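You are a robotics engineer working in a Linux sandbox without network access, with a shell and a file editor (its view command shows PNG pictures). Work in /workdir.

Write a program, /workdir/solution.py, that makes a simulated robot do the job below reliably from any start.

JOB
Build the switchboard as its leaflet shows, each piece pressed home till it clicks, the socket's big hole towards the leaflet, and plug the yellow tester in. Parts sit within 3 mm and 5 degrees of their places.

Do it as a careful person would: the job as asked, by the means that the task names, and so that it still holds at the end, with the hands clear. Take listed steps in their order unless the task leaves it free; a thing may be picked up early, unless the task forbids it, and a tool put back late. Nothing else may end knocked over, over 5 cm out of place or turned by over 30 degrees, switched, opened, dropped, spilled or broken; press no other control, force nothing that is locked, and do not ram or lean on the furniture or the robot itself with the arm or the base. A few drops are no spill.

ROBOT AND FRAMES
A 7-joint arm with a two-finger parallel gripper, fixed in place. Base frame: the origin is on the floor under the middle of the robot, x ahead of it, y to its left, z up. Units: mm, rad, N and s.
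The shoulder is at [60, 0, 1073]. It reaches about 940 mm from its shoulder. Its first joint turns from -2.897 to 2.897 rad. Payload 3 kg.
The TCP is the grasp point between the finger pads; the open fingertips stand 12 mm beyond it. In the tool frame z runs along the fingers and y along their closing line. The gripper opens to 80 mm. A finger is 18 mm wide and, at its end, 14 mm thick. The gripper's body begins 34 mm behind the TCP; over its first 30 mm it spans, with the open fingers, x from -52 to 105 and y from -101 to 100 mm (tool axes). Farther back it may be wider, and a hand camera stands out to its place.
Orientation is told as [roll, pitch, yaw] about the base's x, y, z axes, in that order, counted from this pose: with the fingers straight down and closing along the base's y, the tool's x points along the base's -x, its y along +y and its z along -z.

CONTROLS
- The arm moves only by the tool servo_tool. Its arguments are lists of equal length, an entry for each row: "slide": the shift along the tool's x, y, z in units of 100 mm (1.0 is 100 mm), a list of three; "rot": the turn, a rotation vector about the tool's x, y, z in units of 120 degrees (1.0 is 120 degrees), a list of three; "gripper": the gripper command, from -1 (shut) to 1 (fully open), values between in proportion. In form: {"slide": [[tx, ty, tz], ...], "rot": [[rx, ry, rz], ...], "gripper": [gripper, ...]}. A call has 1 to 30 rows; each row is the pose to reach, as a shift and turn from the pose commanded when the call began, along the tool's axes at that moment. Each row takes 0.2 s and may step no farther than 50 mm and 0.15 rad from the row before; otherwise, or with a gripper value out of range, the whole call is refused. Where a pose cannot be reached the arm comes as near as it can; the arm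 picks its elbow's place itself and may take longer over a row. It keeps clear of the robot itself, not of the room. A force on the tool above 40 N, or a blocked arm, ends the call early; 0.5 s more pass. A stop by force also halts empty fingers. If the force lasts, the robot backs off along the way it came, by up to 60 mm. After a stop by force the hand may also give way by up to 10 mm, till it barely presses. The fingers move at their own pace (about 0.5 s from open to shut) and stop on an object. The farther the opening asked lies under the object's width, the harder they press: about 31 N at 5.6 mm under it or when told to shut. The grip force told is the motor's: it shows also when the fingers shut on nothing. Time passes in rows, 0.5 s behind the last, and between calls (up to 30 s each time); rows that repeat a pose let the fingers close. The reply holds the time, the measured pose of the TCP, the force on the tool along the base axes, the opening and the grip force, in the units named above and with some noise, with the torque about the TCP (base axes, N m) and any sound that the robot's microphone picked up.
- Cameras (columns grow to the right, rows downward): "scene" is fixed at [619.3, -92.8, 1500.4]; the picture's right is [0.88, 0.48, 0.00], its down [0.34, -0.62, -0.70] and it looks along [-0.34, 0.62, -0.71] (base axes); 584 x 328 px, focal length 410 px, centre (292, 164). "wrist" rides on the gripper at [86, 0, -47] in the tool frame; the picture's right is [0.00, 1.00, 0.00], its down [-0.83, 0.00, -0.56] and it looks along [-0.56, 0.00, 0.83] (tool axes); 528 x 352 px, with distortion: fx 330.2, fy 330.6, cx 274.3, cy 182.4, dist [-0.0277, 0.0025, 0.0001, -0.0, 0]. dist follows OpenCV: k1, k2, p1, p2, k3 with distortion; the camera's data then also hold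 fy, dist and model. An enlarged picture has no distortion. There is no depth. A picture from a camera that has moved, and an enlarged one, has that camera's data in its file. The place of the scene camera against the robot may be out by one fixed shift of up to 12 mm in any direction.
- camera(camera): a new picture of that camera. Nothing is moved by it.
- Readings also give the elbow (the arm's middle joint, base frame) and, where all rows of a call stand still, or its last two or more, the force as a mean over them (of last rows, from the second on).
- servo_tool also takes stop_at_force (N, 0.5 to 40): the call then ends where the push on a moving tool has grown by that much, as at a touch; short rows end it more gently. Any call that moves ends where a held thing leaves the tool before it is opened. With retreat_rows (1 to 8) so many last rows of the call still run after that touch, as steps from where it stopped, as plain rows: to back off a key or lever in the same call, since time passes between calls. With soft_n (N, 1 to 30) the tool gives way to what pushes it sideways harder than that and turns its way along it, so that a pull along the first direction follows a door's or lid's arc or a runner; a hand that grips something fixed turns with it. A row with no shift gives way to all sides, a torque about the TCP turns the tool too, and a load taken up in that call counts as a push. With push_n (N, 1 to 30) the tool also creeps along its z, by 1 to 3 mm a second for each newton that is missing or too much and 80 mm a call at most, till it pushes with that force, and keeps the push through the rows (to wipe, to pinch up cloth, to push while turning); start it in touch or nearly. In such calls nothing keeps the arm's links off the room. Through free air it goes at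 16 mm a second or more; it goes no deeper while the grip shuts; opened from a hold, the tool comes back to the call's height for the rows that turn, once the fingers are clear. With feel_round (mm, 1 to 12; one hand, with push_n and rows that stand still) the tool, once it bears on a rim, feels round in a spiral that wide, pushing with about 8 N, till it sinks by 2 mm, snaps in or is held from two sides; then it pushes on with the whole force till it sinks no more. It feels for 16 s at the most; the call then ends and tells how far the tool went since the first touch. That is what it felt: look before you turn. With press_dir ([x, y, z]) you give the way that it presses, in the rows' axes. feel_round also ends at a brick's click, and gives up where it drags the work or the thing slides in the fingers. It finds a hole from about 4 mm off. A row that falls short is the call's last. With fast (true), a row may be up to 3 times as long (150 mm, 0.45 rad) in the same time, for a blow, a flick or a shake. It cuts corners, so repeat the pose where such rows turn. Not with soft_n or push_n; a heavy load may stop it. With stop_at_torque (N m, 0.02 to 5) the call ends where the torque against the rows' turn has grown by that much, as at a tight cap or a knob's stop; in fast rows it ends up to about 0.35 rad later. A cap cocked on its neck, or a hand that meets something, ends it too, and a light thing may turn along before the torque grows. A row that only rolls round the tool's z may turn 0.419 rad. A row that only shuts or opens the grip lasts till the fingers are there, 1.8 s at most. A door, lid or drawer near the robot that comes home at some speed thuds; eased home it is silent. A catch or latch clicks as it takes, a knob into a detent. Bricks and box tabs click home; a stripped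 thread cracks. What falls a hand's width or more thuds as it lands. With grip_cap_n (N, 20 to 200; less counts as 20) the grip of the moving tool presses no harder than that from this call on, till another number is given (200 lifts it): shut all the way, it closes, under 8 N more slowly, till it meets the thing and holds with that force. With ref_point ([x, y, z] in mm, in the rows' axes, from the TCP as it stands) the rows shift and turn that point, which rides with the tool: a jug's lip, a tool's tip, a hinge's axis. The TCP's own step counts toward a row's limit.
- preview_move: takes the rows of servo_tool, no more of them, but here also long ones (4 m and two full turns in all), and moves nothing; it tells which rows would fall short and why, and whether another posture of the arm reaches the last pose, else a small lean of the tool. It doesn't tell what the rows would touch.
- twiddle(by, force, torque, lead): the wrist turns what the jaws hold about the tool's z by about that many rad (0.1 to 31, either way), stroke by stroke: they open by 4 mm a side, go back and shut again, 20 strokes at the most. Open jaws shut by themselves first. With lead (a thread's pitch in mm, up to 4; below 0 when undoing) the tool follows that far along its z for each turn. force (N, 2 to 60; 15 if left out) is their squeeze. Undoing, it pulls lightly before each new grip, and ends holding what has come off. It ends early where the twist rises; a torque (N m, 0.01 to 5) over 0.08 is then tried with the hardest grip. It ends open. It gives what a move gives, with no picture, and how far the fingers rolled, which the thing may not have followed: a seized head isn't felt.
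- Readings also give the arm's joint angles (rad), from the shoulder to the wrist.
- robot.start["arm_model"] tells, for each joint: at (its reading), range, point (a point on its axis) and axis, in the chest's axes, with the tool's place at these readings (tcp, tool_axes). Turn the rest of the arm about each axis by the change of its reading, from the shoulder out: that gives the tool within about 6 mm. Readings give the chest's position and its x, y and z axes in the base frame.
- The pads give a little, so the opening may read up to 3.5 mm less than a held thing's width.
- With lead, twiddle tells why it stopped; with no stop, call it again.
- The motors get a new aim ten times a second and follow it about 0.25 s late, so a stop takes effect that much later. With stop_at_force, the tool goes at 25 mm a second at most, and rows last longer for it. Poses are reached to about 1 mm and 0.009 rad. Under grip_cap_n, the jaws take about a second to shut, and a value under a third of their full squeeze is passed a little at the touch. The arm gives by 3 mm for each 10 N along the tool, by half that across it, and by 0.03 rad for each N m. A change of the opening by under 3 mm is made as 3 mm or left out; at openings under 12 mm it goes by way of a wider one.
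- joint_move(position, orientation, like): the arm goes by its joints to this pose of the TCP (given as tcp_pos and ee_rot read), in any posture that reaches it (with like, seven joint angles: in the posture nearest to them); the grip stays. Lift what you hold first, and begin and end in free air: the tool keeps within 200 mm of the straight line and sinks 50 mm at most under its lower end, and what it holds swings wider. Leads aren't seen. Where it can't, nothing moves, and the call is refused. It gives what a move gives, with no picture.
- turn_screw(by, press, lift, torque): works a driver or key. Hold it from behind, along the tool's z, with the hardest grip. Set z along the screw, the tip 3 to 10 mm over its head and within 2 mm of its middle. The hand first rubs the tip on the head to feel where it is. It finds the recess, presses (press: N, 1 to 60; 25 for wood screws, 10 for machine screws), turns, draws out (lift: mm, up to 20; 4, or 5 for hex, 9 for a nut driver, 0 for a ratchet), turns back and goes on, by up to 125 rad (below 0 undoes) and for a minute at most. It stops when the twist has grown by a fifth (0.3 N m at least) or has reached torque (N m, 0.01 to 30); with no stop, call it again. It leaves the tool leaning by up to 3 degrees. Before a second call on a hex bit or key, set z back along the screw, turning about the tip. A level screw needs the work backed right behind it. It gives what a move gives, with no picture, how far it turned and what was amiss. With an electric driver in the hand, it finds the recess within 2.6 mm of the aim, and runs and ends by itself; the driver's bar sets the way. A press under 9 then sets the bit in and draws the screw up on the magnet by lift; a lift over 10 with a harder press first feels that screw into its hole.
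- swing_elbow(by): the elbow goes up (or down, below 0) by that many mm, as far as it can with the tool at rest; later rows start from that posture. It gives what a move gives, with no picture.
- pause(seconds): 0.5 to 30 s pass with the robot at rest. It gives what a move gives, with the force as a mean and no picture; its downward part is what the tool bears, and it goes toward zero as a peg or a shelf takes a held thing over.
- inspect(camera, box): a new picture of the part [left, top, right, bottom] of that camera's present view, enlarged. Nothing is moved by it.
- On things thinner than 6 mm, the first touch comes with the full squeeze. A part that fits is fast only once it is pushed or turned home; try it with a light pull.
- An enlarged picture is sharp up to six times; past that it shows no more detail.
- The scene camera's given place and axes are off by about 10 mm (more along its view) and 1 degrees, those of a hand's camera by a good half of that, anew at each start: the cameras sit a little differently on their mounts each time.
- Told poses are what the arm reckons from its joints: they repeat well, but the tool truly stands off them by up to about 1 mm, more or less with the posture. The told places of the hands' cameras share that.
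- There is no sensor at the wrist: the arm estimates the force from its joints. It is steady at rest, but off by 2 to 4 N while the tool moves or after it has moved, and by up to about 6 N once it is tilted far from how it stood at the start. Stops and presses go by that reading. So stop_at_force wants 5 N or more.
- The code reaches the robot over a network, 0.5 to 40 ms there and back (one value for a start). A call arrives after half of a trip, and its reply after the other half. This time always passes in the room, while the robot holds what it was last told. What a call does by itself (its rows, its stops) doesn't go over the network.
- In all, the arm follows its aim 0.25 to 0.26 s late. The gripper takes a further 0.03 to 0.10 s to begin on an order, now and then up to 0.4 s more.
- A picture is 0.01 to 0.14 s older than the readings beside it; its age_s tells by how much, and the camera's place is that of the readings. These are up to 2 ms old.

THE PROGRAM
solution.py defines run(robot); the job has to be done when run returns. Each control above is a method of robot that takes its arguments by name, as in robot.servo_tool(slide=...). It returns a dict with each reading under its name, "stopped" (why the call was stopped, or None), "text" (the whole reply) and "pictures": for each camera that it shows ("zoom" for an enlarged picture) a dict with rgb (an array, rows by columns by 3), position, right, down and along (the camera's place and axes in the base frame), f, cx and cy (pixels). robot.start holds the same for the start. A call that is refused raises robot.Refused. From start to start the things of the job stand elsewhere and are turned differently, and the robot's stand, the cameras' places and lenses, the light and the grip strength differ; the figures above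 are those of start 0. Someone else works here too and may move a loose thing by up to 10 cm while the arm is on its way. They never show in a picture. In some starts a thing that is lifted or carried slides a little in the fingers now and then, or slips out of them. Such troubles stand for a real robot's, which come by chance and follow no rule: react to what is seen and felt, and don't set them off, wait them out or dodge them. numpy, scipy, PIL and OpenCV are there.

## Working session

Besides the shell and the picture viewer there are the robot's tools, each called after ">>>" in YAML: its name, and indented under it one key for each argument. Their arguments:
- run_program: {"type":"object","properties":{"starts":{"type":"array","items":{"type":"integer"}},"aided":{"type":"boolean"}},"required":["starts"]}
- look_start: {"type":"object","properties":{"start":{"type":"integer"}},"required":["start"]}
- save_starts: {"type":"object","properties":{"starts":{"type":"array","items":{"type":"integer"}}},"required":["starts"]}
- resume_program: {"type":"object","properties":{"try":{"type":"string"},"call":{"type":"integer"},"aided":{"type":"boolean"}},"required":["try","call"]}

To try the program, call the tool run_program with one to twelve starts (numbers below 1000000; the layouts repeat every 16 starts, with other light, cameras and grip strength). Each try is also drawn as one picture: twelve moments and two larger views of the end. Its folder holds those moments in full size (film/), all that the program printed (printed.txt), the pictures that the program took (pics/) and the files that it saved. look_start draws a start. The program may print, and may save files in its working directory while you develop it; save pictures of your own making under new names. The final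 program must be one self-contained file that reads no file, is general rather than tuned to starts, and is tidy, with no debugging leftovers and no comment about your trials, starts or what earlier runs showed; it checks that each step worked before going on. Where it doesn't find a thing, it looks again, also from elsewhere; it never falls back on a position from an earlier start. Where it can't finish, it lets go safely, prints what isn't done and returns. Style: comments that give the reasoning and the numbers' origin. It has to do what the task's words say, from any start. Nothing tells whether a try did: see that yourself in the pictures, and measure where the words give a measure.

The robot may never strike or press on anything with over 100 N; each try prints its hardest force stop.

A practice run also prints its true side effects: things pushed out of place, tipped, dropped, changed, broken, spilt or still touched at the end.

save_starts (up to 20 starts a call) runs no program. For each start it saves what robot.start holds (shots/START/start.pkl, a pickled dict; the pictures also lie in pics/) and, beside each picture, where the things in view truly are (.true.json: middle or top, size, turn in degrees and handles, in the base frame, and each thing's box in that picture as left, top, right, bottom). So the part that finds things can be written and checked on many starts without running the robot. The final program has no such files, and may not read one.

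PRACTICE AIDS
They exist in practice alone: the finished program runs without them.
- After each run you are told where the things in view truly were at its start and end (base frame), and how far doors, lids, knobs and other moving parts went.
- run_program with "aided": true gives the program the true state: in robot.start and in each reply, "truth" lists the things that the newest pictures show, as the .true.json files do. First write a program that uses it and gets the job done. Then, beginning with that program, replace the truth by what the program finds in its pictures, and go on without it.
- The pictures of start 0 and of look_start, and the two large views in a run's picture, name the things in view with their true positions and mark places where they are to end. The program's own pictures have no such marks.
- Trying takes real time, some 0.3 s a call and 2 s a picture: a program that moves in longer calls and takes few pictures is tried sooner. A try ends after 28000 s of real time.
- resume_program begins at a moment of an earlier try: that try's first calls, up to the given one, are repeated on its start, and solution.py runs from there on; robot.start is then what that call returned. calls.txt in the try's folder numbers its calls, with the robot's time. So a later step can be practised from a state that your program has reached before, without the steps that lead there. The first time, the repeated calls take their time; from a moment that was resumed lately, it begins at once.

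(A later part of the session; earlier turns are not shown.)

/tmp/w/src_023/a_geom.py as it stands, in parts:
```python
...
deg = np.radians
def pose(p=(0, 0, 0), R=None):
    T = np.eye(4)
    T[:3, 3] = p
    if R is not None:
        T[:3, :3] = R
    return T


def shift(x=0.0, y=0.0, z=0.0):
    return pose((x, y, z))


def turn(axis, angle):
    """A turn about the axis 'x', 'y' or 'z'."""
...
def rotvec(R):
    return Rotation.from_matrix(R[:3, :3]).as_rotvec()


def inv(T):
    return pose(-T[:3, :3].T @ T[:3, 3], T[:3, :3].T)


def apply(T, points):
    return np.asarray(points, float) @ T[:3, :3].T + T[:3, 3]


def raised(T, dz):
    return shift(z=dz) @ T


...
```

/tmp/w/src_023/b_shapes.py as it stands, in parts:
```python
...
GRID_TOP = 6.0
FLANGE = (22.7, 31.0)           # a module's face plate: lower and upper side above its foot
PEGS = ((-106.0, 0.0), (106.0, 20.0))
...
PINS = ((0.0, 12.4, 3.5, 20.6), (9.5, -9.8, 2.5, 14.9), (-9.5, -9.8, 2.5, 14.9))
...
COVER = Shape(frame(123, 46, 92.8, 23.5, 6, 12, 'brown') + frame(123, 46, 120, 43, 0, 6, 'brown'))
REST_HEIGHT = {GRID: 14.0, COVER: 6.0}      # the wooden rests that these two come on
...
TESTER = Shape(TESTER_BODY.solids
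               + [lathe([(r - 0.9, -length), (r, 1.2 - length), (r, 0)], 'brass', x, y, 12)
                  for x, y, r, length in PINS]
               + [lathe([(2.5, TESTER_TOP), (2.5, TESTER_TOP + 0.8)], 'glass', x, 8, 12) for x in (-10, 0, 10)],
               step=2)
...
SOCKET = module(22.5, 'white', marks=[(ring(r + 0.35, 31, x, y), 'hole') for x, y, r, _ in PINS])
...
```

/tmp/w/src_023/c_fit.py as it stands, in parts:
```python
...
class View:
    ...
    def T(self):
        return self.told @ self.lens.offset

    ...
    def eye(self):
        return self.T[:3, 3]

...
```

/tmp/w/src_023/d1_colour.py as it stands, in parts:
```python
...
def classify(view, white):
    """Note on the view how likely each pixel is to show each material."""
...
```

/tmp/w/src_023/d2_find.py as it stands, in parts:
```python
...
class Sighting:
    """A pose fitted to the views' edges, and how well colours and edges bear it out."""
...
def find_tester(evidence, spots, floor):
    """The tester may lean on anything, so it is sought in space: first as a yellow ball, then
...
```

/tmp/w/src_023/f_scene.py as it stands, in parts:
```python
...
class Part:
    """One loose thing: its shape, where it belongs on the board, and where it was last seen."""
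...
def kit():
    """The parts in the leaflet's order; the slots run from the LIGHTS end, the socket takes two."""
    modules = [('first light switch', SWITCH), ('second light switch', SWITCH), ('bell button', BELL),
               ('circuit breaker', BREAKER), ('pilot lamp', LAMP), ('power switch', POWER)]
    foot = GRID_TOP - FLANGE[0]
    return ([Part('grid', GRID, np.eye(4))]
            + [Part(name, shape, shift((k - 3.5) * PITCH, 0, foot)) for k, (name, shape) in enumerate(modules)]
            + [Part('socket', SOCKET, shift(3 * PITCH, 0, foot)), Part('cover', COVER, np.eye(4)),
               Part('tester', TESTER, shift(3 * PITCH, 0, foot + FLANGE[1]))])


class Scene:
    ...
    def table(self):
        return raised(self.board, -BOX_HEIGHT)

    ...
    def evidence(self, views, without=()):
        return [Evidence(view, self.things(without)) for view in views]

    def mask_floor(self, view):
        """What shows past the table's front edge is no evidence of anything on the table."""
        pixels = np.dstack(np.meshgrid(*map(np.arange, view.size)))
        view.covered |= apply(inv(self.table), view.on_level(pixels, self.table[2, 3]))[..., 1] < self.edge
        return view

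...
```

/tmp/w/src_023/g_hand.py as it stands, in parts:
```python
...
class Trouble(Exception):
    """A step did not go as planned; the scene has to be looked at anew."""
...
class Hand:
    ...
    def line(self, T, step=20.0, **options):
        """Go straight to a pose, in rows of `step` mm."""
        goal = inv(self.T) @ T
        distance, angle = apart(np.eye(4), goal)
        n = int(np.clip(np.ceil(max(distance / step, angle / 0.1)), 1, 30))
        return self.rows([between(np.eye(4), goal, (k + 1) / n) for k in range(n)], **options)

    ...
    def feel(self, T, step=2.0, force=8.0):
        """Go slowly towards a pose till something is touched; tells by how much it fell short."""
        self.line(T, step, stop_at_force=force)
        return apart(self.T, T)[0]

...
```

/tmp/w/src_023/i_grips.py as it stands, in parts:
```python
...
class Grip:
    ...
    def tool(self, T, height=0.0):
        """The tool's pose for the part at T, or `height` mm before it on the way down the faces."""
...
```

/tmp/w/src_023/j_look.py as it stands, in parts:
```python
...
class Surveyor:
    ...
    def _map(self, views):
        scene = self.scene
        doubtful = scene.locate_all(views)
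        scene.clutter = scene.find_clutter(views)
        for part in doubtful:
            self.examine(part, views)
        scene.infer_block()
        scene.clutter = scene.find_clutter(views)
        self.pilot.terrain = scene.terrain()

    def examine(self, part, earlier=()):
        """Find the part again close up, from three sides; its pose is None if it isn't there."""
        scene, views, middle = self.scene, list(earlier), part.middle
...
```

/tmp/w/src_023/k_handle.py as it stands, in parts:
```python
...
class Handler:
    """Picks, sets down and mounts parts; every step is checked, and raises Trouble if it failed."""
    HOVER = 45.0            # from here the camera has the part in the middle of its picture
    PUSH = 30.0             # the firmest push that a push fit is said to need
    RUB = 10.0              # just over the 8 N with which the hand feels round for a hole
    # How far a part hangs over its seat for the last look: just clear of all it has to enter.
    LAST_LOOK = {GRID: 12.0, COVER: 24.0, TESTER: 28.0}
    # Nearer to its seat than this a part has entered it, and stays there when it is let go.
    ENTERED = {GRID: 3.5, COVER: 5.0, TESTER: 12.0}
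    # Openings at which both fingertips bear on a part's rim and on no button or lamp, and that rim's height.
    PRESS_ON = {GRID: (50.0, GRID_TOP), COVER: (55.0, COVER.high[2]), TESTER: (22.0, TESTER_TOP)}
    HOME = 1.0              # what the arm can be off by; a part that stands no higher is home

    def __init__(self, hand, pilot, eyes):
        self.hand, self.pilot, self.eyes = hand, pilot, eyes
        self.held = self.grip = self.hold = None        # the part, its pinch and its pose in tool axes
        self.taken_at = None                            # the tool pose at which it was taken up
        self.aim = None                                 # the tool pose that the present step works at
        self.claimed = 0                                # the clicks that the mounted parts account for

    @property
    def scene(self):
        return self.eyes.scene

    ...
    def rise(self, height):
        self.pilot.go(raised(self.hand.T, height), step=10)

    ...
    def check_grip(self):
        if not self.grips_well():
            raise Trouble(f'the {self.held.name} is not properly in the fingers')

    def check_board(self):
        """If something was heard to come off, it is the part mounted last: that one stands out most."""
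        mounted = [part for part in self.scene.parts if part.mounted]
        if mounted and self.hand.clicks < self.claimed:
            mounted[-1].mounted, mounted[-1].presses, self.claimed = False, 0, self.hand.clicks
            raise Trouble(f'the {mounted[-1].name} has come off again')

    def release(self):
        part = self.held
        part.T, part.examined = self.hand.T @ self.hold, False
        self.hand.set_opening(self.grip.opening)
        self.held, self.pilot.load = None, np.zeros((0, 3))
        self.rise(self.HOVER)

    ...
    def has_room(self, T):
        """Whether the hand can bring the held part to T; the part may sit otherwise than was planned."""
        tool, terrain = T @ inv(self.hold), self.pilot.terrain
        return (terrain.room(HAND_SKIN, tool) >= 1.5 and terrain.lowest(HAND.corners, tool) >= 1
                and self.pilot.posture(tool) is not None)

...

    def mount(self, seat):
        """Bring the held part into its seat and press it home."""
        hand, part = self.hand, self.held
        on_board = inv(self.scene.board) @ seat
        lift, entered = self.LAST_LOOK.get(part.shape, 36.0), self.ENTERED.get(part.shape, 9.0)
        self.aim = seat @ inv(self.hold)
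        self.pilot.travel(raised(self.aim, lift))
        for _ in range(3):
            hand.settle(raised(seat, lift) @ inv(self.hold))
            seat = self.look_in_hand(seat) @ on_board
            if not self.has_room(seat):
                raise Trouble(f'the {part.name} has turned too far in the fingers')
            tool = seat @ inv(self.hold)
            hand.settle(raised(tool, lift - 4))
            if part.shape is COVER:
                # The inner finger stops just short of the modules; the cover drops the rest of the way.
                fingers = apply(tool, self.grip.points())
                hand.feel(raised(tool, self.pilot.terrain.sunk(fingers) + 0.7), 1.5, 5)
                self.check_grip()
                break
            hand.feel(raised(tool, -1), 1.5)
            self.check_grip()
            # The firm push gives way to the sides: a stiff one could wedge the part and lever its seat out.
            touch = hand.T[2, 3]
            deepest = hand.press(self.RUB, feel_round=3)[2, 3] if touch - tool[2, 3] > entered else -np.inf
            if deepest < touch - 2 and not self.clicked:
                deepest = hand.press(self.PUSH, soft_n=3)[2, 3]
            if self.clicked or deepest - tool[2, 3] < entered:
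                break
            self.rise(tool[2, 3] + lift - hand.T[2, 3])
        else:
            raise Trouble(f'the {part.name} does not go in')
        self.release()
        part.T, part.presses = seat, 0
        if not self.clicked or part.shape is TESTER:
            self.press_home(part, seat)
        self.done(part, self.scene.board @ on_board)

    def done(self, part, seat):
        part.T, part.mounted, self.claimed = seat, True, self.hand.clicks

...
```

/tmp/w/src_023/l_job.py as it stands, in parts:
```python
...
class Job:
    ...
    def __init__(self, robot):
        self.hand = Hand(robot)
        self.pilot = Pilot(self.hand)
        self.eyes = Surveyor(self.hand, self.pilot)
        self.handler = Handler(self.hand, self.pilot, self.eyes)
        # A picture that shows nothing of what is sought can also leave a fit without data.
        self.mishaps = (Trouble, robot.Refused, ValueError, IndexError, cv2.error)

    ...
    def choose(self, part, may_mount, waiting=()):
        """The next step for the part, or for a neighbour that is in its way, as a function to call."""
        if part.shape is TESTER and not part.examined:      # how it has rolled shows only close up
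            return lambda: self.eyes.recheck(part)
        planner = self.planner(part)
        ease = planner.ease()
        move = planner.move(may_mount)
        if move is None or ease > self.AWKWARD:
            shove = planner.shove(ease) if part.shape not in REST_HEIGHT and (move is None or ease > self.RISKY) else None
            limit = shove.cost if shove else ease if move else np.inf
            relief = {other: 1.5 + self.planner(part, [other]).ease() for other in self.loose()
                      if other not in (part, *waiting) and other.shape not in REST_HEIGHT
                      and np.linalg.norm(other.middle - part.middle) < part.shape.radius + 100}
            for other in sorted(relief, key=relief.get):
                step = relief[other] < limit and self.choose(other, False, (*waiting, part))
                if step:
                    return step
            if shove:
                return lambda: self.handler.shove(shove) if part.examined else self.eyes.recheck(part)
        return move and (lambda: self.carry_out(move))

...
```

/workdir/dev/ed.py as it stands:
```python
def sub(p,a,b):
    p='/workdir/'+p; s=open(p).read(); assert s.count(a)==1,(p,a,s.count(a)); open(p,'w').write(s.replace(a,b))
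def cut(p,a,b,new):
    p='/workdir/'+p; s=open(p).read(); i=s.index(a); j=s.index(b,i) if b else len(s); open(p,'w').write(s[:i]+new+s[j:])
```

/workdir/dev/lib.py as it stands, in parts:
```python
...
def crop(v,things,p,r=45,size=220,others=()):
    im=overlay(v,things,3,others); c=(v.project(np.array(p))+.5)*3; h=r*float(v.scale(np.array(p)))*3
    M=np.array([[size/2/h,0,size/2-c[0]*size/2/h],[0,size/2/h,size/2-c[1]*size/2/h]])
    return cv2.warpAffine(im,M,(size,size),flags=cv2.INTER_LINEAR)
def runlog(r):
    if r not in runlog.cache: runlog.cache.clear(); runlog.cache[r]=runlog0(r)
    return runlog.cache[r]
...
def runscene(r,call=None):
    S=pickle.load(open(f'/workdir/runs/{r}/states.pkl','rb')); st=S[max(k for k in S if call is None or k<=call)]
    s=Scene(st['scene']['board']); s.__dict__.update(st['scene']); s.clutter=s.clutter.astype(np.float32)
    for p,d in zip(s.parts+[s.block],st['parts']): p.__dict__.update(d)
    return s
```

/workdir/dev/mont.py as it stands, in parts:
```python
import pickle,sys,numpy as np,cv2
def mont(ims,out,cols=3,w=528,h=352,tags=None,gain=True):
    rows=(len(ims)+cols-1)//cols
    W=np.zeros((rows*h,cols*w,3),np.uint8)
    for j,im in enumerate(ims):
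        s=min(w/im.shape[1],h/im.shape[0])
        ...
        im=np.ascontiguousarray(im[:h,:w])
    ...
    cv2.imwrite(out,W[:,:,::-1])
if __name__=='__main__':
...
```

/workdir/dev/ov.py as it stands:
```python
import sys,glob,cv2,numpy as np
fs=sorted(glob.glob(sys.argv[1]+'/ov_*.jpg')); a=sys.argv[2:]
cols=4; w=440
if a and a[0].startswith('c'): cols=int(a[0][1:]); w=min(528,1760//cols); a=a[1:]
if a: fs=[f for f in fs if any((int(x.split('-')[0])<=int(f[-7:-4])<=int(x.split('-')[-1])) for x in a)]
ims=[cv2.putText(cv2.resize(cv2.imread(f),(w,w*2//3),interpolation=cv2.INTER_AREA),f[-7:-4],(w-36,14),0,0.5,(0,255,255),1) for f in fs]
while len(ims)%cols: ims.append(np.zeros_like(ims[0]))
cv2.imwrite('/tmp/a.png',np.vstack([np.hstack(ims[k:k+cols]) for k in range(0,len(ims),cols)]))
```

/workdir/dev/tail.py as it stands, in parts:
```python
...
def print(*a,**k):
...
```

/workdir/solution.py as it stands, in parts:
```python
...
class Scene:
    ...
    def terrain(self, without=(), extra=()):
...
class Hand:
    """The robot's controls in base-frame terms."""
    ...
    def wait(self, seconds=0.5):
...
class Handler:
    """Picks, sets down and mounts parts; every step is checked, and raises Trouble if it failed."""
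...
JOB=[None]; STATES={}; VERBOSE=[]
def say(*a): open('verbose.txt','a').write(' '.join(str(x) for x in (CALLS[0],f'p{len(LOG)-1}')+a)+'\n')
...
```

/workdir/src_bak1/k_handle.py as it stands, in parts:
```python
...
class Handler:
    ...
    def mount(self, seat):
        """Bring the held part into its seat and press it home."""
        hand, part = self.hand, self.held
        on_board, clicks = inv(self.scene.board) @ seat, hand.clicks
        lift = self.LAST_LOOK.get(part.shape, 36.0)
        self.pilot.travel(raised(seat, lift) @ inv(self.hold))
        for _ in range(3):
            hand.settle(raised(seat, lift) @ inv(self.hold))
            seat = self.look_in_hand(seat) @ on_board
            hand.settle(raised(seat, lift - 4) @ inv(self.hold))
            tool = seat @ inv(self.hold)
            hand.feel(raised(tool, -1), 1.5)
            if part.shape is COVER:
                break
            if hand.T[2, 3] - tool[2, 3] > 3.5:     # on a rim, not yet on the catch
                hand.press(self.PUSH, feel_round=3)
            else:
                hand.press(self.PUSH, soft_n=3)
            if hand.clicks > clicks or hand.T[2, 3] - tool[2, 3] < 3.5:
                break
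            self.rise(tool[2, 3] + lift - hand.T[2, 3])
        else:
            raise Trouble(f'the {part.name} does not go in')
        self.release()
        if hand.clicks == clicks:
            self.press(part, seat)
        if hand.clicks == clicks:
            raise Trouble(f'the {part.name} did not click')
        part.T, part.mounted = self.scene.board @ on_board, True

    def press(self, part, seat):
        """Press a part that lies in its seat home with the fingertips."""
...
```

```bash
cd /workdir && dev/e <<'EOF'
from ed import *
sub('src/b_shapes.py',"FLANGE = (22.7, 31.0) ","FLANGE = (22.3, 31.0) ")
sub('src/f_scene.py',"Part('cover', COVER, np.eye(4)),","Part('cover', COVER, shift(z=1)),")
sub('src/k_handle.py',"""    RUB = 10.0              # just over the 8 N with which the hand feels round for a hole
""","""    NUDGE = 20.0            # a push with a run-up overshoots by a third; this keeps it under the 40 N stop
    RUB = 10.0              # just over the 8 N with which the hand feels round for a hole
""")
sub('src/k_handle.py',"""        self.claimed = 0                                # the clicks that the mounted parts account for
""","""        self.claimed = 0                                # the clicks that the mounted parts account for
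        self.exposed = None                             # the mounted part that was worked on last
""")
cut('src/k_handle.py',"    def check_board(self):","    def release(self):",'''    def check_board(self):
        """If something was heard to come off, it is the part that was worked on last."""
        part = self.exposed
        if part and self.hand.clicks < self.claimed:
            part.mounted, part.presses, self.claimed = False, 0, self.hand.clicks
            raise Trouble(f'the {part.name} has come off again')

''')
cut('src/k_handle.py',"            hand.feel(raised(tool, -1), 1.5)\n            self.check_grip()\n            # The firm","        else:\n            raise Trouble(f'the {part.name} does not go in')",'''            if self.insert(tool):
                break
            hand.line(raised(hand.T, 8), 1, soft_n=3)       # a stiff pull could wedge the part and lift its seat out
            self.rise(tool[2, 3] + lift - hand.T[2, 3])
''')
sub('src/k_handle.py',"""        lift, entered = self.LAST_LOOK.get(part.shape, 36.0), self.ENTERED.get(part.shape, 9.0)
""","""        lift = self.LAST_LOOK.get(part.shape, 36.0)
""")
sub('src/k_handle.py',"""    def mount(self, seat):
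""",'''    def insert(self, tool):
        """Lower the held part towards the tool pose at which it is home; tells whether it has entered its seat."""
        hand, shape = self.hand, self.held.shape
        entered = tool[2, 3] + self.ENTERED.get(shape, 9.0)
        hand.feel(raised(tool, -1), 1.5)
        self.check_grip()
        touch = hand.T[2, 3]
        deepest = hand.press(self.RUB, feel_round=3)[2, 3] if touch > entered else -np.inf
        if deepest < touch - 2 and not self.clicked:
            deepest = hand.press(self.NUDGE, soft_n=3)[2, 3]
        if shape is TESTER:
            self.exposed = next(part for part in self.scene.parts if part.shape is SOCKET)
            # With only its big pin in, it is turned about that pin till the small ones drop in too.
            # Their tips find a hole from 1.2 mm off, which is 3 degrees.
            x, y, _, length = PINS[0]
            hole, turned = apply(tool @ self.hold, (x, y, 0)), 0.0
            for angle in deg([3, -3, 6, -6, 9, -9, 12, -12]):
                goal = pose(hole) @ turn('z', angle - turned) @ pose(-hole) @ raised(hand.T, 1)
                if entered < deepest < tool[2, 3] + length - 3 and self.has_room(goal @ self.hold):
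                    hand.line(goal)
                    deepest, turned = hand.press(self.NUDGE, soft_n=3)[2, 3], angle
        return self.clicked or deepest < entered

    def mount(self, seat):
''')
sub('src/k_handle.py',"part.T, part.mounted, self.claimed = seat, True, self.hand.clicks","part.T, part.mounted, self.exposed, self.claimed = seat, True, part, self.hand.clicks")
sub('src/l_job.py',"""                      if other not in (part, *waiting) and other.shape not in REST_HEIGHT
""","""                      if other not in (part, *waiting) and other.shape not in REST_HEIGHT and self.made_way[other, part] < 3
""")
sub('src/l_job.py',"""                if step:
                    return step
            if shove:""","""                if step:
                    self.made_way[other, part] += 1
                    return step
            if shove:""")
sub('src/l_job.py',"""        # A picture that shows nothing""","""        self.made_way = collections.Counter()       # steps taken with one part for the sake of another
        # A picture that shows nothing""")
EOF
head -40 src/a_geom.py
```

```text
import contextlib
import itertools
import cv2
import numpy as np
from scipy import ndimage
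from scipy.linalg import block_diag
from scipy.optimize import least_squares
from scipy.spatial import ConvexHull
from scipy.spatial.transform import Rotation

# ======================================================================
# Poses: 4 x 4 matrices, lengths in mm
# ======================================================================
UP = np.array([0.0, 0.0, 1.0])
deg = np.radians


def pose(p=(0, 0, 0), R=None):
    T = np.eye(4)
    T[:3, 3] = p
    if R is not None:
        T[:3, :3] = R
    return T


def shift(x=0.0, y=0.0, z=0.0):
    return pose((x, y, z))


def turn(axis, angle):
    """A turn about the axis 'x', 'y' or 'z'."""
    i, j = {'x': (1, 2), 'y': (2, 0), 'z': (0, 1)}[axis]
    T = np.eye(4)
    T[i, i] = T[j, j] = np.cos(angle)
    T[j, i] = np.sin(angle)
    T[i, j] = -T[j, i]
    return T


def rotmat(rotvec):
```

```bash
cd /workdir && sed -i 's/^import contextlib$/import collections\nimport contextlib/' src/a_geom.py && sed -i 's/self.made_way\[other, part\] < 3/self.made_way[other, part] < 6/' src/l_job.py && cat dev/build.sh && cat > dev/inject.py <<'EOF'

ERR=[8]
_lih_=Handler.look_in_hand
def _lihx(s,target=None):
    r=_lih_(s,target)
    if target is not None and s.held.shape is TESTER and ERR: s.hold=s.hold@turn('z',deg(ERR.pop(0)))
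    return r
Handler.look_in_hand=_lihx
_rows=Hand.rows
def _rowsx(s,p,**k):
    r=_rows(s,p,**k); h=JOB[0].handler
    if h.held and h.held.shape is TESTER:
        B=inv(JOB[0].scene.board); L=B@s.T@h.hold
        if L[2,3]<60: say('   rows',list(k),'at',(L[:3,3]-[68.4,0,14.7]).round(1),np.degrees(rotvec(L)).round(1),'F',(B[:3,:3]@s.force).round(1),'M',(B[:3,:3]@np.array(s.reading['wrist_torque'])).round(2))
    return r
Hand.rows=_rowsx
EOF
dev/build.sh 023_start57 692 && cat dev/inject.py >> solution.py
```

```text
#!/bin/bash
# build.sh [run call] : dev build, optionally resuming from a saved state
cd /workdir; cat src/*.py dev/tail.py > solution.py
if [ -n "$1" ]; then python - <<P
import pickle
st=pickle.load(open('/workdir/runs/$1/states.pkl','rb'))[$2]
open('/workdir/solution.py','a').write('\nimport zlib\nRESUME=zlib.decompress(%r)\n'%__import__('zlib').compress(pickle.dumps(st)))
P
fi
python -c "compile(open('/workdir/solution.py').read(),'s','exec')"
```

>>> resume_program:
  try: "runs/023_start57"
  call: 692

```text
start 57: the program ran to its end; ended at 1060 s after 47 calls; force stops 2, the hardest at 40 N; side effects: none; picture: runs/024_start57/film.png
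truly, at the start (base frame, mm): module grid middle [683.0, 318.0, 737.0], turned -2.0 degrees; light switch middle [785.0, 223.0, 737.0], turned 4.0 degrees; light switch middle [639.0, 213.0, 731.0], turned 75.0 degrees; bell button middle [844.0, 183.0, 731.0], turned 27.0 degrees; circuit breaker middle [465.0, 30.0, 731.0], turned 140.0 degrees; pilot lamp module middle [603.0, 94.0, 731.0], turned -100.0 degrees; power switch middle [546.0, 212.0, 731.0], turned 92.0 degrees; three-pin module middle [812.0, 93.0, 735.0], turned -34.0 degrees; cover plate middle [611.0, -104.0, 730.0], turned -14.0 degrees; socket tester middle [808.0, -151.0, 748.0], turned -83.0 degrees; valve body middle [661.0, -320.0, 740.0], turned -90.0 degrees; plunger middle [605.0, -440.0, 739.0], turned -90.0 degrees; plunger middle [605.0, -480.0, 739.0], turned -90.0 degrees; plate rest middle [720.0, -125.0, 723.0], turned -90.0 degrees; red terminal cap middle [605.0, -525.0, 738.0], turned -90.0 degrees; small parts board middle [605.0, -525.0, 727.0], turned -90.0 degrees
truly, at the end (base frame, mm): module grid middle [720.0, 95.0, 773.0], turned -90.0 degrees; light switch middle [720.0, 152.0, 772.0], turned -90.0 degrees; light switch middle [720.0, 175.0, 772.0], turned -90.0 degrees; bell button middle [720.0, 129.0, 771.0], turned -90.0 degrees; circuit breaker middle [720.0, 106.0, 771.0], turned -90.0 degrees; pilot lamp module middle [720.0, 84.0, 771.0], turned -90.0 degrees; power switch middle [720.0, 61.0, 772.0], turned 90.0 degrees; three-pin module middle [720.0, 27.0, 770.0], turned -90.0 degrees; cover plate middle [720.0, 95.0, 777.0], turned -90.0 degrees; socket tester middle [720.0, 27.0, 789.0], turned -90.0 degrees; pin block middle [835.0, 5.0,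 731.0], turned -90.0 degrees; switchboard leaflet middle [989.0, 72.0, 853.0], turned -89.0 degrees; plate rest middle [720.0, -125.0, 723.0], turned -90.0 degrees; plate rest middle [683.0, 318.0, 727.0], turned -92.0 degrees
The switchboard is built.
```

```bash
cd /workdir && cat runs/024_start57/verbose.txt | cut -c1-170
```

```text
692 p-1 --- state
692 p-1 PICK tester [ 213. -160.   21.] tilt 89 y w43 l50 d14 o57
696 p0  confirm 0.7mm 1.6d sup 0.63 share 0.92 
703 p0    rows ['stop_at_force'] at [ 143.1 -155.2   -7.9] [ 82.7 -58.1  85.2] F [ 0.7 -1.5 -0.8] M [ 0.06  0.23 -0.4 ]
703 p0  w 42.1
703 p0 MOUNT
710 p0    rows [] at [ 0.9 -0.4 28.3] [0.1 0.1 0.2] F [ 0.2  0.4 -1.2] M [-0.07  0.05 -0.17]
711 p0    rows [] at [-0.3  0.4 26.5] [-0.  -0.4  0.2] F [ 0.7  0.2 -1.7] M [ 0.08  0.11 -0.06]
712 p0    rows [] at [-0.2 -0.6 27.9] [ 0.   0.1 -0.3] F [ 0.7  0.3 -1.6] M [-0.02  0.28 -0.22]
713 p0    rows [] at [-0.3  0.3 27.3] [0.  0.1 0.3] F [ 0.9  0.2 -1.9] M [-0.14  0.25 -0.12]
714 p1  inhand [-1.5 -0.   1.4] [-2.9 -0.2 -2.1] sup 0.65 [-0.4  0.5  0.3] 0.62
715 p1    rows [] at [-0.1 -0.9 24.6] [-0.3 -0.  -0.2] F [ 0.2 -0.2 -0.7] M [-0.03  0.08 -0.28]
716 p1    rows [] at [ 0.  -0.9 23.4] [ 0.2 -0.1 -0.1] F [ 0.4 -0.2 -0.7] M [-0.03  0.11 -0.19]
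717 p1    rows [] at [-0.9 -0.  24. ] [-0.2  0.3 -0.4] F [ 0.1  0.1 -0.6] M [ 0.03  0.19 -0.12]
718 p1    rows ['stop_at_force'] at [-0.6  0.3 20.6] [-0.2  0.3 -0.4] F [ 0.7 -0.2  0.6] M [-0.08  0.07 -0.07]
718 p1  feel short [ 0.9  0.  21.8] STOP
719 p1  STOPPED stopped in row 8: it sank and bears again, or is held from two sides; the commanded pose is now the measured one
719 p1    rows ['push_n', 'press_dir', 'feel_round'] at [-2.8  0.2  5.2] [-0.5  1.3  0.6] F [-0.1  0.2  0.6] M [-0.03  0.16 -0.15]
720 p1    rows [] at [-2.8  0.2  5.2] [-0.5  1.3  0.6] F [ 0.1  0.1 -0.4] M [-0.02  0.18 -0.16]
720 p1  press ['feel_round'] [  0.1   1.9 -15.4] z 38.4 clicks 0
721 p1  HEARD  snap
721 p1    rows ['push_n', 'press_dir', 'soft_n'] at [-2.6  0.   0. ] [-0.5  1.5  0.6] F [-0.5 -3.5 19.7] M [-0.16  0.1  -0.17]
722 p1    rows [] at [-2.6  0.   0. ] [-0.5  1.5  0.6] F [0.1 0.8 8.9] M [-0.06  0.13 -0.14]
722 p1  press ['soft_n'] [-0.2 -0.3 -5.2] z 33.2 clicks 1
723 p1    rows [] at [-2.6 -0.   0. ] [-0.6  1.5  0.7] F [-0.   0.2  0.7] M [ 0.   -0.01 -0.1 ]
724 p1 PRESS tester
733 p1  press [] [ 0.5 -0.1 -0.2] z 55.0 clicks 1
734 p1 BACKOUT
739 p2 LASTLOOK 0.53
739 p2 PRINT The switchboard is built.
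739 p2 peak MB 178 cpu 4
```

```bash
cd /workdir && cat > dev/t_roll2.py <<'EOF'
from lib import *
for arg in sys.argv[1:]:
    run,k=arg.split(':'); k=int(k); V=runlog(run); S=runscene(run,V[k].e['call'])
    vs=[S.mask_floor(classify(v,S.white)) for v in V[k-2:k+1]]; part=S.parts[-1]; T=V[k].e['things'][0][1]
    ev=S.evidence(vs,[part]); spread=(6,6,6,.3,.3,.3)
    b=find_tester(ev,[apply(T,TESTER.middle)],S.table[2,3])
    print(arg,'new fit roll %.1f sup %.2f'%(np.degrees(rotvec(inv(T)@b.T))[2],b.support))
    row=[]
    for r in range(-16,17,4):
        s=Sighting(TESTER,b.T@turn('z',deg(r)),ev,spread,(1.5,1)); row.append('%5.1f:%.3f/%.2f'%(np.degrees(rotvec(inv(T)@s.T))[2],s.support,s.share))
    print('   ',' '.join(row),flush=True)
EOF
cd dev && python t_roll2.py 023_start57:66 023_start56:99 023_start58:80 023_start59:53 022_start32:70 022_start33:147 022_start43:53 022_start47:88 021_start42:66 021_start41:50 021_start38:62; python ov.py ../runs/023_start57 c2 66; cd .. ; dev/e <<'EOF'
from lib import *
V=runlog('023_start57'); T=V[66].e['things'][0][1]
ims=[crop(v,[(TESTER,T@turn('z',deg(r)))] if r is not None else [],apply(T,(0,0,0)),32,400) for r in (None,0,10) for v in V[64:68]]
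cv2.imwrite('/tmp/a.png',np.vstack([np.hstack(ims[k:k+4]) for k in (0,4,8)])[...,::-1])
EOF
```

```text
023_start57:66 new fit roll 13.9 sup 0.44
     -2.7:0.405/0.86   4.7:0.407/0.91   7.2:0.442/0.93  13.7:0.442/0.91  14.1:0.452/0.90  18.4:0.455/0.89  18.2:0.454/0.90  23.0:0.451/0.89  31.8:0.453/0.86
023_start56:99 new fit roll 1.3 sup 0.68
    -11.2:0.601/0.87  -6.8:0.618/0.89  -1.0:0.664/0.92   0.4:0.673/0.91   1.1:0.678/0.93   1.9:0.678/0.93   3.3:0.659/0.93  12.9:0.617/0.89  16.0:0.608/0.88
023_start58:80 new fit roll -0.6 sup 0.62
    -14.8:0.543/0.86  -8.5:0.558/0.90  -7.1:0.560/0.91  -0.6:0.618/0.91  -0.6:0.620/0.93  -0.5:0.621/0.91   3.7:0.603/0.91   3.9:0.604/0.91  18.5:0.571/0.85
023_start59:53 new fit roll 0.4 sup 0.67
    -16.7:0.580/0.83  -9.8:0.590/0.87  -0.2:0.652/0.91   0.3:0.669/0.91   0.4:0.668/0.91   0.4:0.667/0.91   3.8:0.642/0.91   5.7:0.629/0.91  17.3:0.587/0.85
022_start32:70 new fit roll -0.7 sup 0.61
    -11.7:0.538/0.88  -7.2:0.564/0.88  -1.8:0.610/0.90  -1.1:0.614/0.89  -0.9:0.614/0.89  -0.8:0.614/0.89   0.1:0.606/0.89  14.0:0.547/0.84  15.2:0.545/0.83
022_start33:147 new fit roll -0.0 sup 0.54
    -14.7:0.503/0.86 -12.8:0.492/0.87  -7.5:0.497/0.90  -0.1:0.540/0.91  -0.0:0.543/0.90  -0.0:0.543/0.91   1.1:0.525/0.91  14.3:0.483/0.86  16.0:0.482/0.87
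022_start43:53 new fit roll 0.2 sup 0.69
    -17.6:0.630/0.86 -11.0:0.621/0.90  -2.1:0.656/0.95  -0.2:0.684/0.94   0.1:0.685/0.94   0.2:0.685/0.94   2.9:0.654/0.93   7.0:0.611/0.93  21.5:0.626/0.87
022_start47:88 new fit roll 0.3 sup 0.70
    -16.3:0.632/0.86 -10.1:0.624/0.89  -4.5:0.640/0.92   0.2:0.697/0.93   0.3:0.698/0.93   0.6:0.697/0.92   2.0:0.689/0.92  11.1:0.585/0.88  18.2:0.589/0.84
021_start42:66 new fit roll -0.2 sup 0.51
    -16.6:0.494/0.87 -11.2:0.494/0.89  -5.5:0.515/0.91  -3.3:0.512/0.91  -0.4:0.514/0.92   1.1:0.515/0.91   2.5:0.505/0.91  14.6:0.502/0.87  21.5:0.498/0.87
021_start41:50 new fit roll -3.3 sup 0.60
    -18.2:0.511/0.86 -17.6:0.513/0.85  -4.0:0.561/0.91  -3.5:0.592/0.91  -3.4:0.594/0.91  -3.3:0.592/0.91  -0.7:0.566/0.91   6.7:0.509/0.88   7.6:0.504/0.88
021_start38:62 new fit roll -0.3 sup 0.56
    -16.0:0.487/0.86  -7.3:0.498/0.91  -2.7:0.539/0.93  -0.6:0.561/0.93  -0.3:0.565/0.93  -0.2:0.566/0.93   0.5:0.553/0.92  11.0:0.478/0.87  18.2:0.483/0.82
```

View /tmp/a.png

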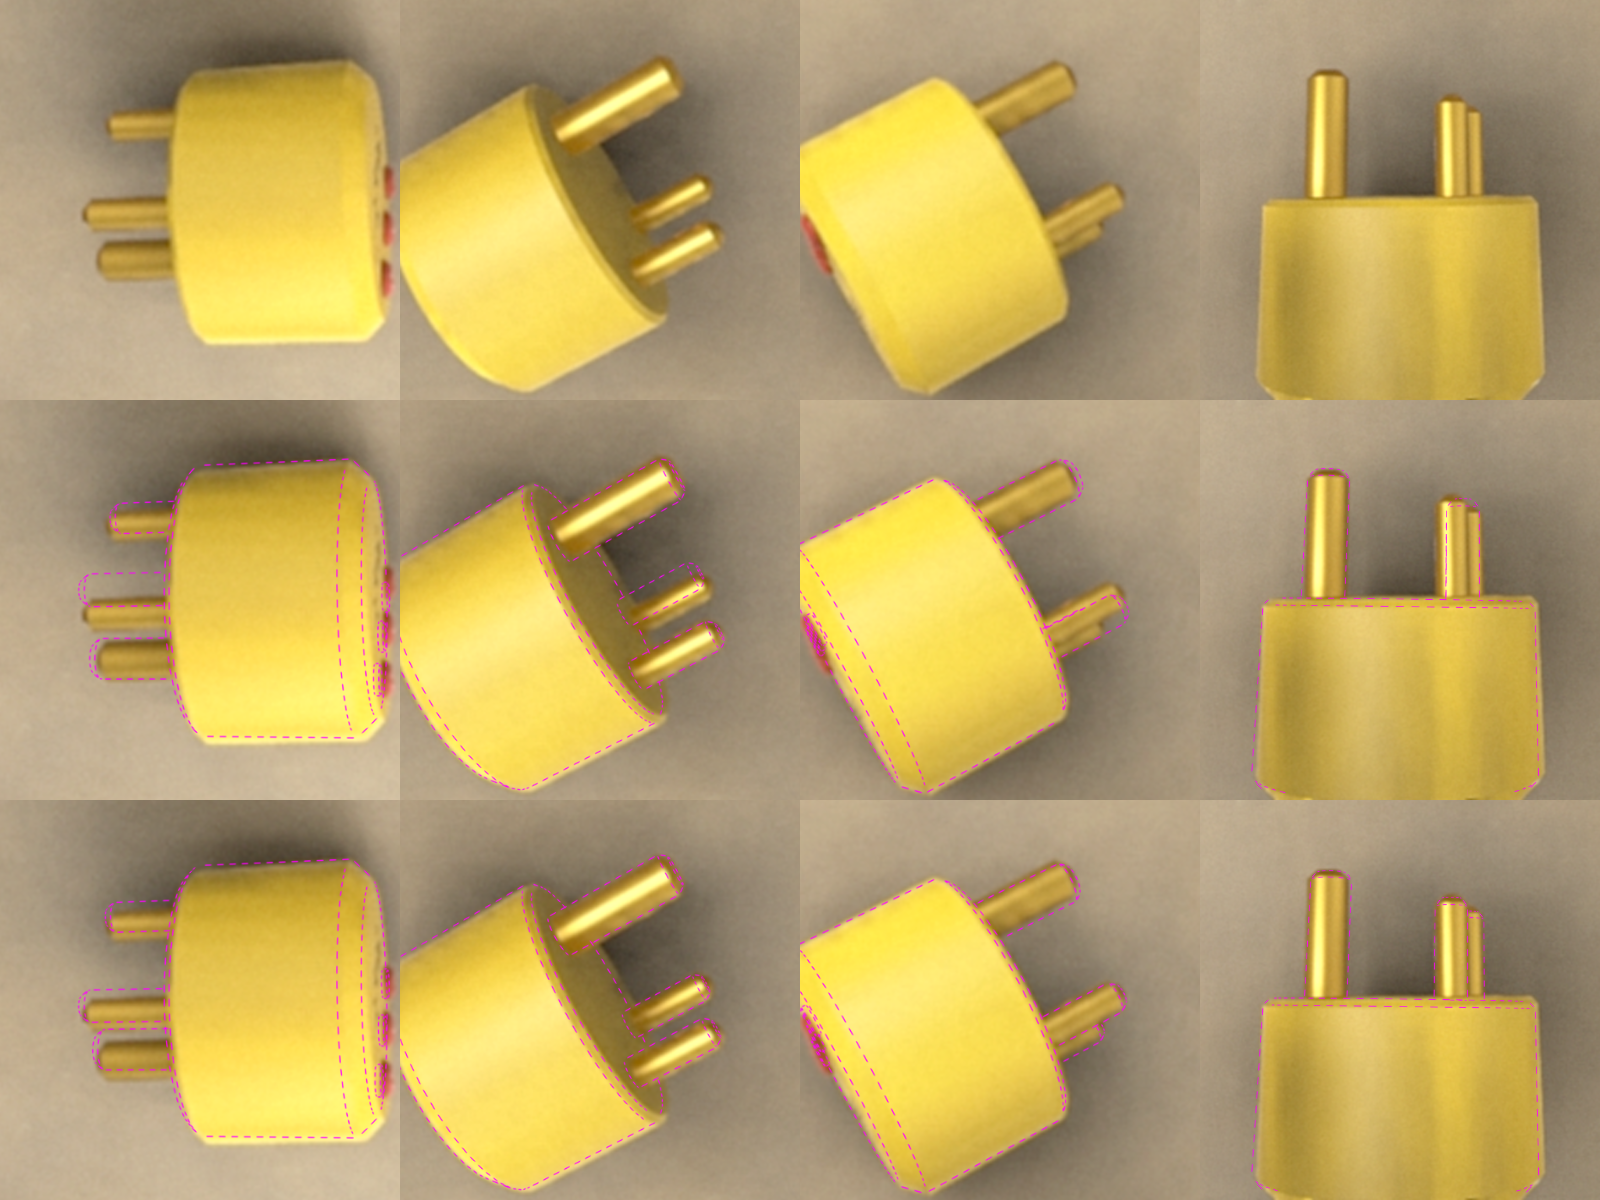

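```bash
cd /workdir && dev/e <<'EOF'
from ed import *
sub('src/j_look.py',"""        self.pilot.terrain = scene.terrain()
        around = middle""","""        self.pilot.terrain = scene.terrain()
        if part.shape is TESTER:
            self.hand.wait(12)      # it rolls to and fro for some seconds after any touch
        around = middle""")
EOF
dev/build.sh 023_start57 692 && sed 's/^ERR=.*/ERR=[]/' dev/inject.py >> solution.py
```

```text
(no output)
```

>>> resume_program:
  try: "runs/023_start57"
  call: 692

```text
start 57: the program ran to its end; ended at 1075 s after 59 calls; force stops 0; side effects: none; picture: runs/025_start57/film.png
truly, at the start (base frame, mm): module grid middle [683.0, 318.0, 737.0], turned -2.0 degrees; light switch middle [785.0, 223.0, 737.0], turned 4.0 degrees; light switch middle [639.0, 213.0, 731.0], turned 75.0 degrees; bell button middle [844.0, 183.0, 731.0], turned 27.0 degrees; circuit breaker middle [465.0, 30.0, 731.0], turned 140.0 degrees; pilot lamp module middle [603.0, 94.0, 731.0], turned -100.0 degrees; power switch middle [546.0, 212.0, 731.0], turned 92.0 degrees; three-pin module middle [812.0, 93.0, 735.0], turned -34.0 degrees; cover plate middle [611.0, -104.0, 730.0], turned -14.0 degrees; socket tester middle [808.0, -151.0, 748.0], turned -83.0 degrees; valve body middle [661.0, -320.0, 740.0], turned -90.0 degrees; plunger middle [605.0, -440.0, 739.0], turned -90.0 degrees; plunger middle [605.0, -480.0, 739.0], turned -90.0 degrees; plate rest middle [720.0, -125.0, 723.0], turned -90.0 degrees; red terminal cap middle [605.0, -525.0, 738.0], turned -90.0 degrees; small parts board middle [605.0, -525.0, 727.0], turned -90.0 degrees
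truly, at the end (base frame, mm): module grid middle [720.0, 95.0, 773.0], turned -90.0 degrees; light switch middle [720.0, 152.0, 772.0], turned -90.0 degrees; light switch middle [720.0, 175.0, 772.0], turned -90.0 degrees; bell button middle [720.0, 129.0, 771.0], turned -90.0 degrees; circuit breaker middle [720.0, 106.0, 771.0], turned -90.0 degrees; pilot lamp module middle [720.0, 84.0, 771.0], turned -90.0 degrees; power switch middle [720.0, 61.0, 772.0], turned 90.0 degrees; three-pin module middle [720.0, 27.0, 770.0], turned -90.0 degrees; cover plate middle [720.0, 95.0, 777.0], turned -90.0 degrees; socket tester middle [720.0, 27.0, 789.0], turned -90.0 degrees; pin block middle [835.0, 5.0, 731.0], turned -90.0 degrees; switchboard leaflet middle [989.0, 72.0, 853.0], turned -89.0 degrees; plate rest middle [720.0, -125.0, 723.0], turned -90.0 degrees; plate rest middle [683.0, 318.0, 727.0], turned -92.0 degrees
The switchboard is built.
```

```bash
cd /workdir; cat $(ls -d runs/*_start57 | tail -1)/verbose.txt | cut -c1-170 | sed -n 11,80p
```

```text
714 p1  inhand [-1.9  0.   1.9] [-3.7 -0.5 -1.4] sup 0.58 [-0.1  0.4  0.4] 0.62
715 p1    rows [] at [ 0.3 -1.  24.5] [-0.4  0.1 -0.2] F [-0.1  0.8 -1. ] M [-0.03  0.1  -0.08]
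716 p1    rows [] at [-0.5 -0.4 23.2] [ 0.1 -0.1 -0.3] F [ 0.8  0.3 -0.2] M [-0.04  0.07 -0.14]
717 p1    rows [] at [-0.2  0.2 24.2] [-0.  -0.  -0.2] F [ 0.4  0.3 -0.5] M [-0.03  0.05 -0.21]
718 p1    rows ['stop_at_force'] at [-1.1  0.2 18.9] [ 0.1  0.1 -0.2] F [-0.5 -0.5  0. ] M [-0.02  0.07 -0.22]
718 p1  feel short [ 0.4  0.8 19.9] STOP
719 p1  STOPPED stopped in row 8: it sank and bears again, or is held from two sides; the commanded pose is now the measured one
719 p1    rows ['push_n', 'press_dir', 'feel_round'] at [-1.1 -0.7 15.3] [ 0.   1.3 -0.2] F [-1.   0.9  0.3] M [ 0.06  0.13 -0.22]
720 p1    rows [] at [-1.2 -0.7 15.3] [ 0.   1.3 -0.3] F [-0.7  0.6  0.1] M [ 0.06  0.07 -0.25]
720 p1  press ['feel_round'] [-0.8 -0.4 -3.6] z 48.1 clicks 0
721 p1    rows ['push_n', 'press_dir', 'soft_n'] at [-1.  -0.4 15.1] [-1.   1.4 -0.1] F [-0.8 -1.2 19.4] M [-0.24  0.22 -0.17]
722 p1    rows [] at [-1.1 -0.3 15.1] [-1.2  1.5 -0.1] F [-0.2  2.5  9.5] M [ 0.03  0.07 -0.15]
722 p1  press ['soft_n'] [ 0.6 -0.2 -0.2] z 47.9 clicks 0
723 p1    rows [] at [-0.6 -0.6 14.9] [-0.9  1.5  2.6] F [-0.8  3.3  7.2] M [-0.05  0.14 -0.3 ]
724 p1    rows ['push_n', 'press_dir', 'soft_n'] at [-0.6 -0.5 14.8] [-1.3  1.5  2.7] F [-0.8  0.9 19.2] M [-0.18  0.08 -0.23]
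725 p1    rows [] at [-0.6 -0.6 14.9] [-1.2  1.5  2.6] F [0.1 4.7 8.7] M [ 0.03  0.12 -0.19]
725 p1  press ['soft_n'] [ 0.3  0.  -0.1] z 47.6 clicks 0
726 p1    rows [] at [-1.5 -0.3 15. ] [-1.3  1.5 -3.1] F [0.3 4.7 6.4] M [ 0.21  0.24 -0.17]
727 p1    rows ['push_n', 'press_dir', 'soft_n'] at [-1.7 -0.  14.8] [-2.6  1.4 -2.8] F [-0.   2.  17.9] M [-0.1   0.11 -0.05]
728 p1    rows [] at [-1.7  0.  14.8] [-2.5  1.4 -2.9] F [0.4 4.7 9.8] M [ 0.03  0.13 -0.05]
728 p1  press ['soft_n'] [ 0.7  0.2 -0.2] z 47.6 clicks 0
729 p1    rows [] at [ 0.2 -0.1 14.6] [-2.8  1.3  5.7] F [-1.5  6.2  9. ] M [-0.05  0.07 -0.23]
730 p1    rows ['push_n', 'press_dir', 'soft_n'] at [ 0.2  0.4 14.7] [-3.5  1.1  6. ] F [-0.5  2.1 19.2] M [-0.26  0.02 -0.18]
731 p1    rows [] at [ 0.2  0.4 14.7] [-3.4  1.1  5.9] F [0.  6.1 8.7] M [-0.1   0.01 -0.16]
731 p1  press ['soft_n'] [0.8 0.1 0.1] z 47.5 clicks 0
732 p1    rows [] at [-2.5  0.5 13.2] [-3.2  1.6 -6. ] F [1.  8.2 1.7] M [ 0.29  0.17 -0.11]
733 p1    rows ['push_n', 'press_dir', 'soft_n'] at [-2.7  1.2  4. ] [-4.6  1.4 -7.4] F [-0.3  2.3 17.1] M [ 0.01  0.1  -0.21]
734 p1    rows [] at [-2.7  1.2  4. ] [-4.6  1.3 -7.4] F [0.5 5.1 9.3] M [ 0.1   0.12 -0.18]
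734 p1  press ['soft_n'] [ 1.1  0.2 -9.2] z 36.8 clicks 0
735 p1    rows [] at [-2.7  1.1  3.9] [-4.6  1.3 -7.5] F [1.  0.6 0.3] M [-0.08 -0.02 -0.03]
736 p1 PRESS tester
743 p1  feel short [ 0.2 -0.   7.2] STOP
744 p1  HEARD  snap
745 p1  press [] [-1.  -0.1 -5.8] z 55.1 clicks 1
746 p1 BACKOUT
751 p2 LASTLOOK 0.53
751 p2 PRINT The switchboard is built.
751 p2 peak MB 178 cpu 3
```

```bash
cd /workdir && dev/e <<'EOF'
from ed import *
sub('src/k_handle.py',"hole, turned = apply(tool @ self.hold, (x, y, 0)), 0.0","hole, start = apply(tool @ self.hold, (x, y, 0)), raised(hand.T, 1)")
sub('src/k_handle.py',"goal = pose(hole) @ turn('z', angle - turned) @ pose(-hole) @ raised(hand.T, 1)","goal = pose(hole) @ turn('z', angle) @ pose(-hole) @ start")
sub('src/k_handle.py',"deepest, turned = hand.press(self.NUDGE, soft_n=3)[2, 3], angle","deepest = hand.press(self.NUDGE, soft_n=3)[2, 3]")
EOF
dev/build.sh 023_start57 692 && sed 's/^ERR=.*/ERR=[-11,16]/' dev/inject.py >> solution.py
```

```text
(no output)
```

>>> resume_program:
  try: "runs/023_start57"
  call: 692

```text
start 57: the program ran to its end; ended at 1109 s after 85 calls; force stops 0; side effects: none; picture: runs/026_start57/film.png
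truly, at the start (base frame, mm): module grid middle [683.0, 318.0, 737.0], turned -2.0 degrees; light switch middle [785.0, 223.0, 737.0], turned 4.0 degrees; light switch middle [639.0, 213.0, 731.0], turned 75.0 degrees; bell button middle [844.0, 183.0, 731.0], turned 27.0 degrees; circuit breaker middle [465.0, 30.0, 731.0], turned 140.0 degrees; pilot lamp module middle [603.0, 94.0, 731.0], turned -100.0 degrees; power switch middle [546.0, 212.0, 731.0], turned 92.0 degrees; three-pin module middle [812.0, 93.0, 735.0], turned -34.0 degrees; cover plate middle [611.0, -104.0, 730.0], turned -14.0 degrees; socket tester middle [808.0, -151.0, 748.0], turned -83.0 degrees; valve body middle [661.0, -320.0, 740.0], turned -90.0 degrees; plunger middle [605.0, -440.0, 739.0], turned -90.0 degrees; plunger middle [605.0, -480.0, 739.0], turned -90.0 degrees; plate rest middle [720.0, -125.0, 723.0], turned -90.0 degrees; red terminal cap middle [605.0, -525.0, 738.0], turned -90.0 degrees; small parts board middle [605.0, -525.0, 727.0], turned -90.0 degrees
truly, at the end (base frame, mm): module grid middle [720.0, 95.0, 773.0], turned -90.0 degrees; light switch middle [720.0, 152.0, 772.0], turned -90.0 degrees; light switch middle [720.0, 175.0, 772.0], turned -90.0 degrees; bell button middle [720.0, 129.0, 771.0], turned -90.0 degrees; circuit breaker middle [720.0, 106.0, 771.0], turned -90.0 degrees; pilot lamp module middle [720.0, 84.0, 771.0], turned -90.0 degrees; power switch middle [720.0, 61.0, 772.0], turned 90.0 degrees; three-pin module middle [720.0, 27.0, 770.0], turned -90.0 degrees; cover plate middle [720.0, 95.0, 777.0], turned -90.0 degrees; socket tester middle [720.0, 27.0, 789.0], turned -90.0 degrees; pin block middle [835.0, 5.0,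 731.0], turned -90.0 degrees; switchboard leaflet middle [989.0, 72.0, 853.0], turned -89.0 degrees; plate rest middle [720.0, -125.0, 723.0], turned -90.0 degrees; plate rest middle [683.0, 318.0, 727.0], turned -92.0 degrees
The switchboard is built.
```

```bash
cd /workdir; cat $(ls -d runs/*_start57 | tail -1)/verbose.txt | cut -c1-170 | sed -n 11,130p | grep -v "press \[\|rows \[\] "
```

```text
714 p1  inhand [0.2 0.  0.1] [-4.5  0.2 -5. ] sup 0.70 [0.6 0.6 0.5] 0.62
718 p1    rows ['stop_at_force'] at [ 0.2  0.6 20.8] [ 0.   0.  -0.3] F [ 1.3 -0.3 -0.2] M [-0.08  0.13 -0.19]
718 p1  feel short [ 0.2 -0.8 21.8] STOP
719 p1  STOPPED stopped in row 8: it sank and bears again, or is held from two sides; the commanded pose is now the measured one
719 p1    rows ['push_n', 'press_dir', 'feel_round'] at [ 3.2 -0.2 15.4] [ 0.1  0.1 -0.3] F [0.1 0.9 1.6] M [ 0.09  0.09 -0.08]
721 p1    rows ['push_n', 'press_dir', 'soft_n'] at [ 3.2  0.2 15. ] [-1.1  0.4 -0.3] F [-1.9 -1.3 19.4] M [-0.22 -0.06 -0.18]
724 p1    rows ['push_n', 'press_dir', 'soft_n'] at [ 3.8  0.3 14.9] [-1.5  0.1  2.6] F [-0.2  3.5 17.2] M [-0.24  0.14 -0.08]
727 p1    rows ['push_n', 'press_dir', 'soft_n'] at [ 2.6  0.  15.1] [-1.7  0.3 -3.2] F [-1.   2.7 17.6] M [-0.13 -0.02 -0.12]
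730 p1    rows ['push_n', 'press_dir', 'soft_n'] at [ 4.2  0.6 14.9] [-2.   0.1  5.3] F [-1.1  1.6 18. ] M [-0.34 -0.05 -0.04]
733 p1    rows ['push_n', 'press_dir', 'soft_n'] at [ 1.9  0.1 14.9] [-2.   0.3 -6.1] F [-0.9  2.5 18.2] M [-0.08  0.08 -0.13]
736 p1    rows ['push_n', 'press_dir', 'soft_n'] at [ 4.7  0.9 14.9] [-1.9  0.1  8.8] F [-0.9  0.4 19.4] M [-0.08 -0.06 -0.24]
739 p1    rows ['push_n', 'press_dir', 'soft_n'] at [ 1.6  0.  14.8] [-1.9  0.4 -9.1] F [-0.9  0.7 18.2] M [-0.2   0.19 -0.23]
742 p1    rows ['push_n', 'press_dir', 'soft_n'] at [ 5.3  1.  15.2] [-1.5  0.2 11.3] F [-2.8 -1.1 20.1] M [-0.26 -0.05 -0.08]
745 p1    rows ['push_n', 'press_dir', 'soft_n'] at [ 0.4  0.2 14.1] [ -2.3   0.3 -12.7] F [-1.7  0.1 19.4] M [-0.04  0.23 -0.39]
747 p1    rows ['soft_n'] at [ 0.7  0.  14.8] [ -2.3   0.1 -12.3] F [ 0.2  5.6 -4.7] M [ 0.23  0.26 -0.24]
752 p2  inhand [-0.  0.  0.] [-0.3  0.2 -0.8] sup 0.57 [0.  0.4 0.3] 0.60
756 p2    rows ['stop_at_force'] at [ 0.1 -0.1 11.8] [-0.   0.3  0.2] F [ 0.8 -1.1 -0.1] M [ 0.05  0.1  -0.01]
756 p2  feel short [ 0.2 -0.5 13.1] STOP
757 p2  STOPPED stopped in row 8: it sank and bears again, or is held from two sides; the commanded pose is now the measured one
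757 p2    rows ['push_n', 'press_dir', 'feel_round'] at [ 0.2 -0.1  5.4] [-0.1  0.7  0.6] F [-0.1 -0.3 -0.1] M [-0.11  0.01 -0.1 ]
759 p2  HEARD  snap
759 p2    rows ['push_n', 'press_dir', 'soft_n'] at [ 0.1 -0.3  0.3] [0.3 0.7 0.8] F [-0.8 -1.7 17.4] M [-0.04  0.06 -0.01]
762 p2 PRESS tester
772 p2 BACKOUT
777 p3 LASTLOOK 0.54
777 p3 PRINT The switchboard is built.
777 p3 peak MB 179 cpu 3
```

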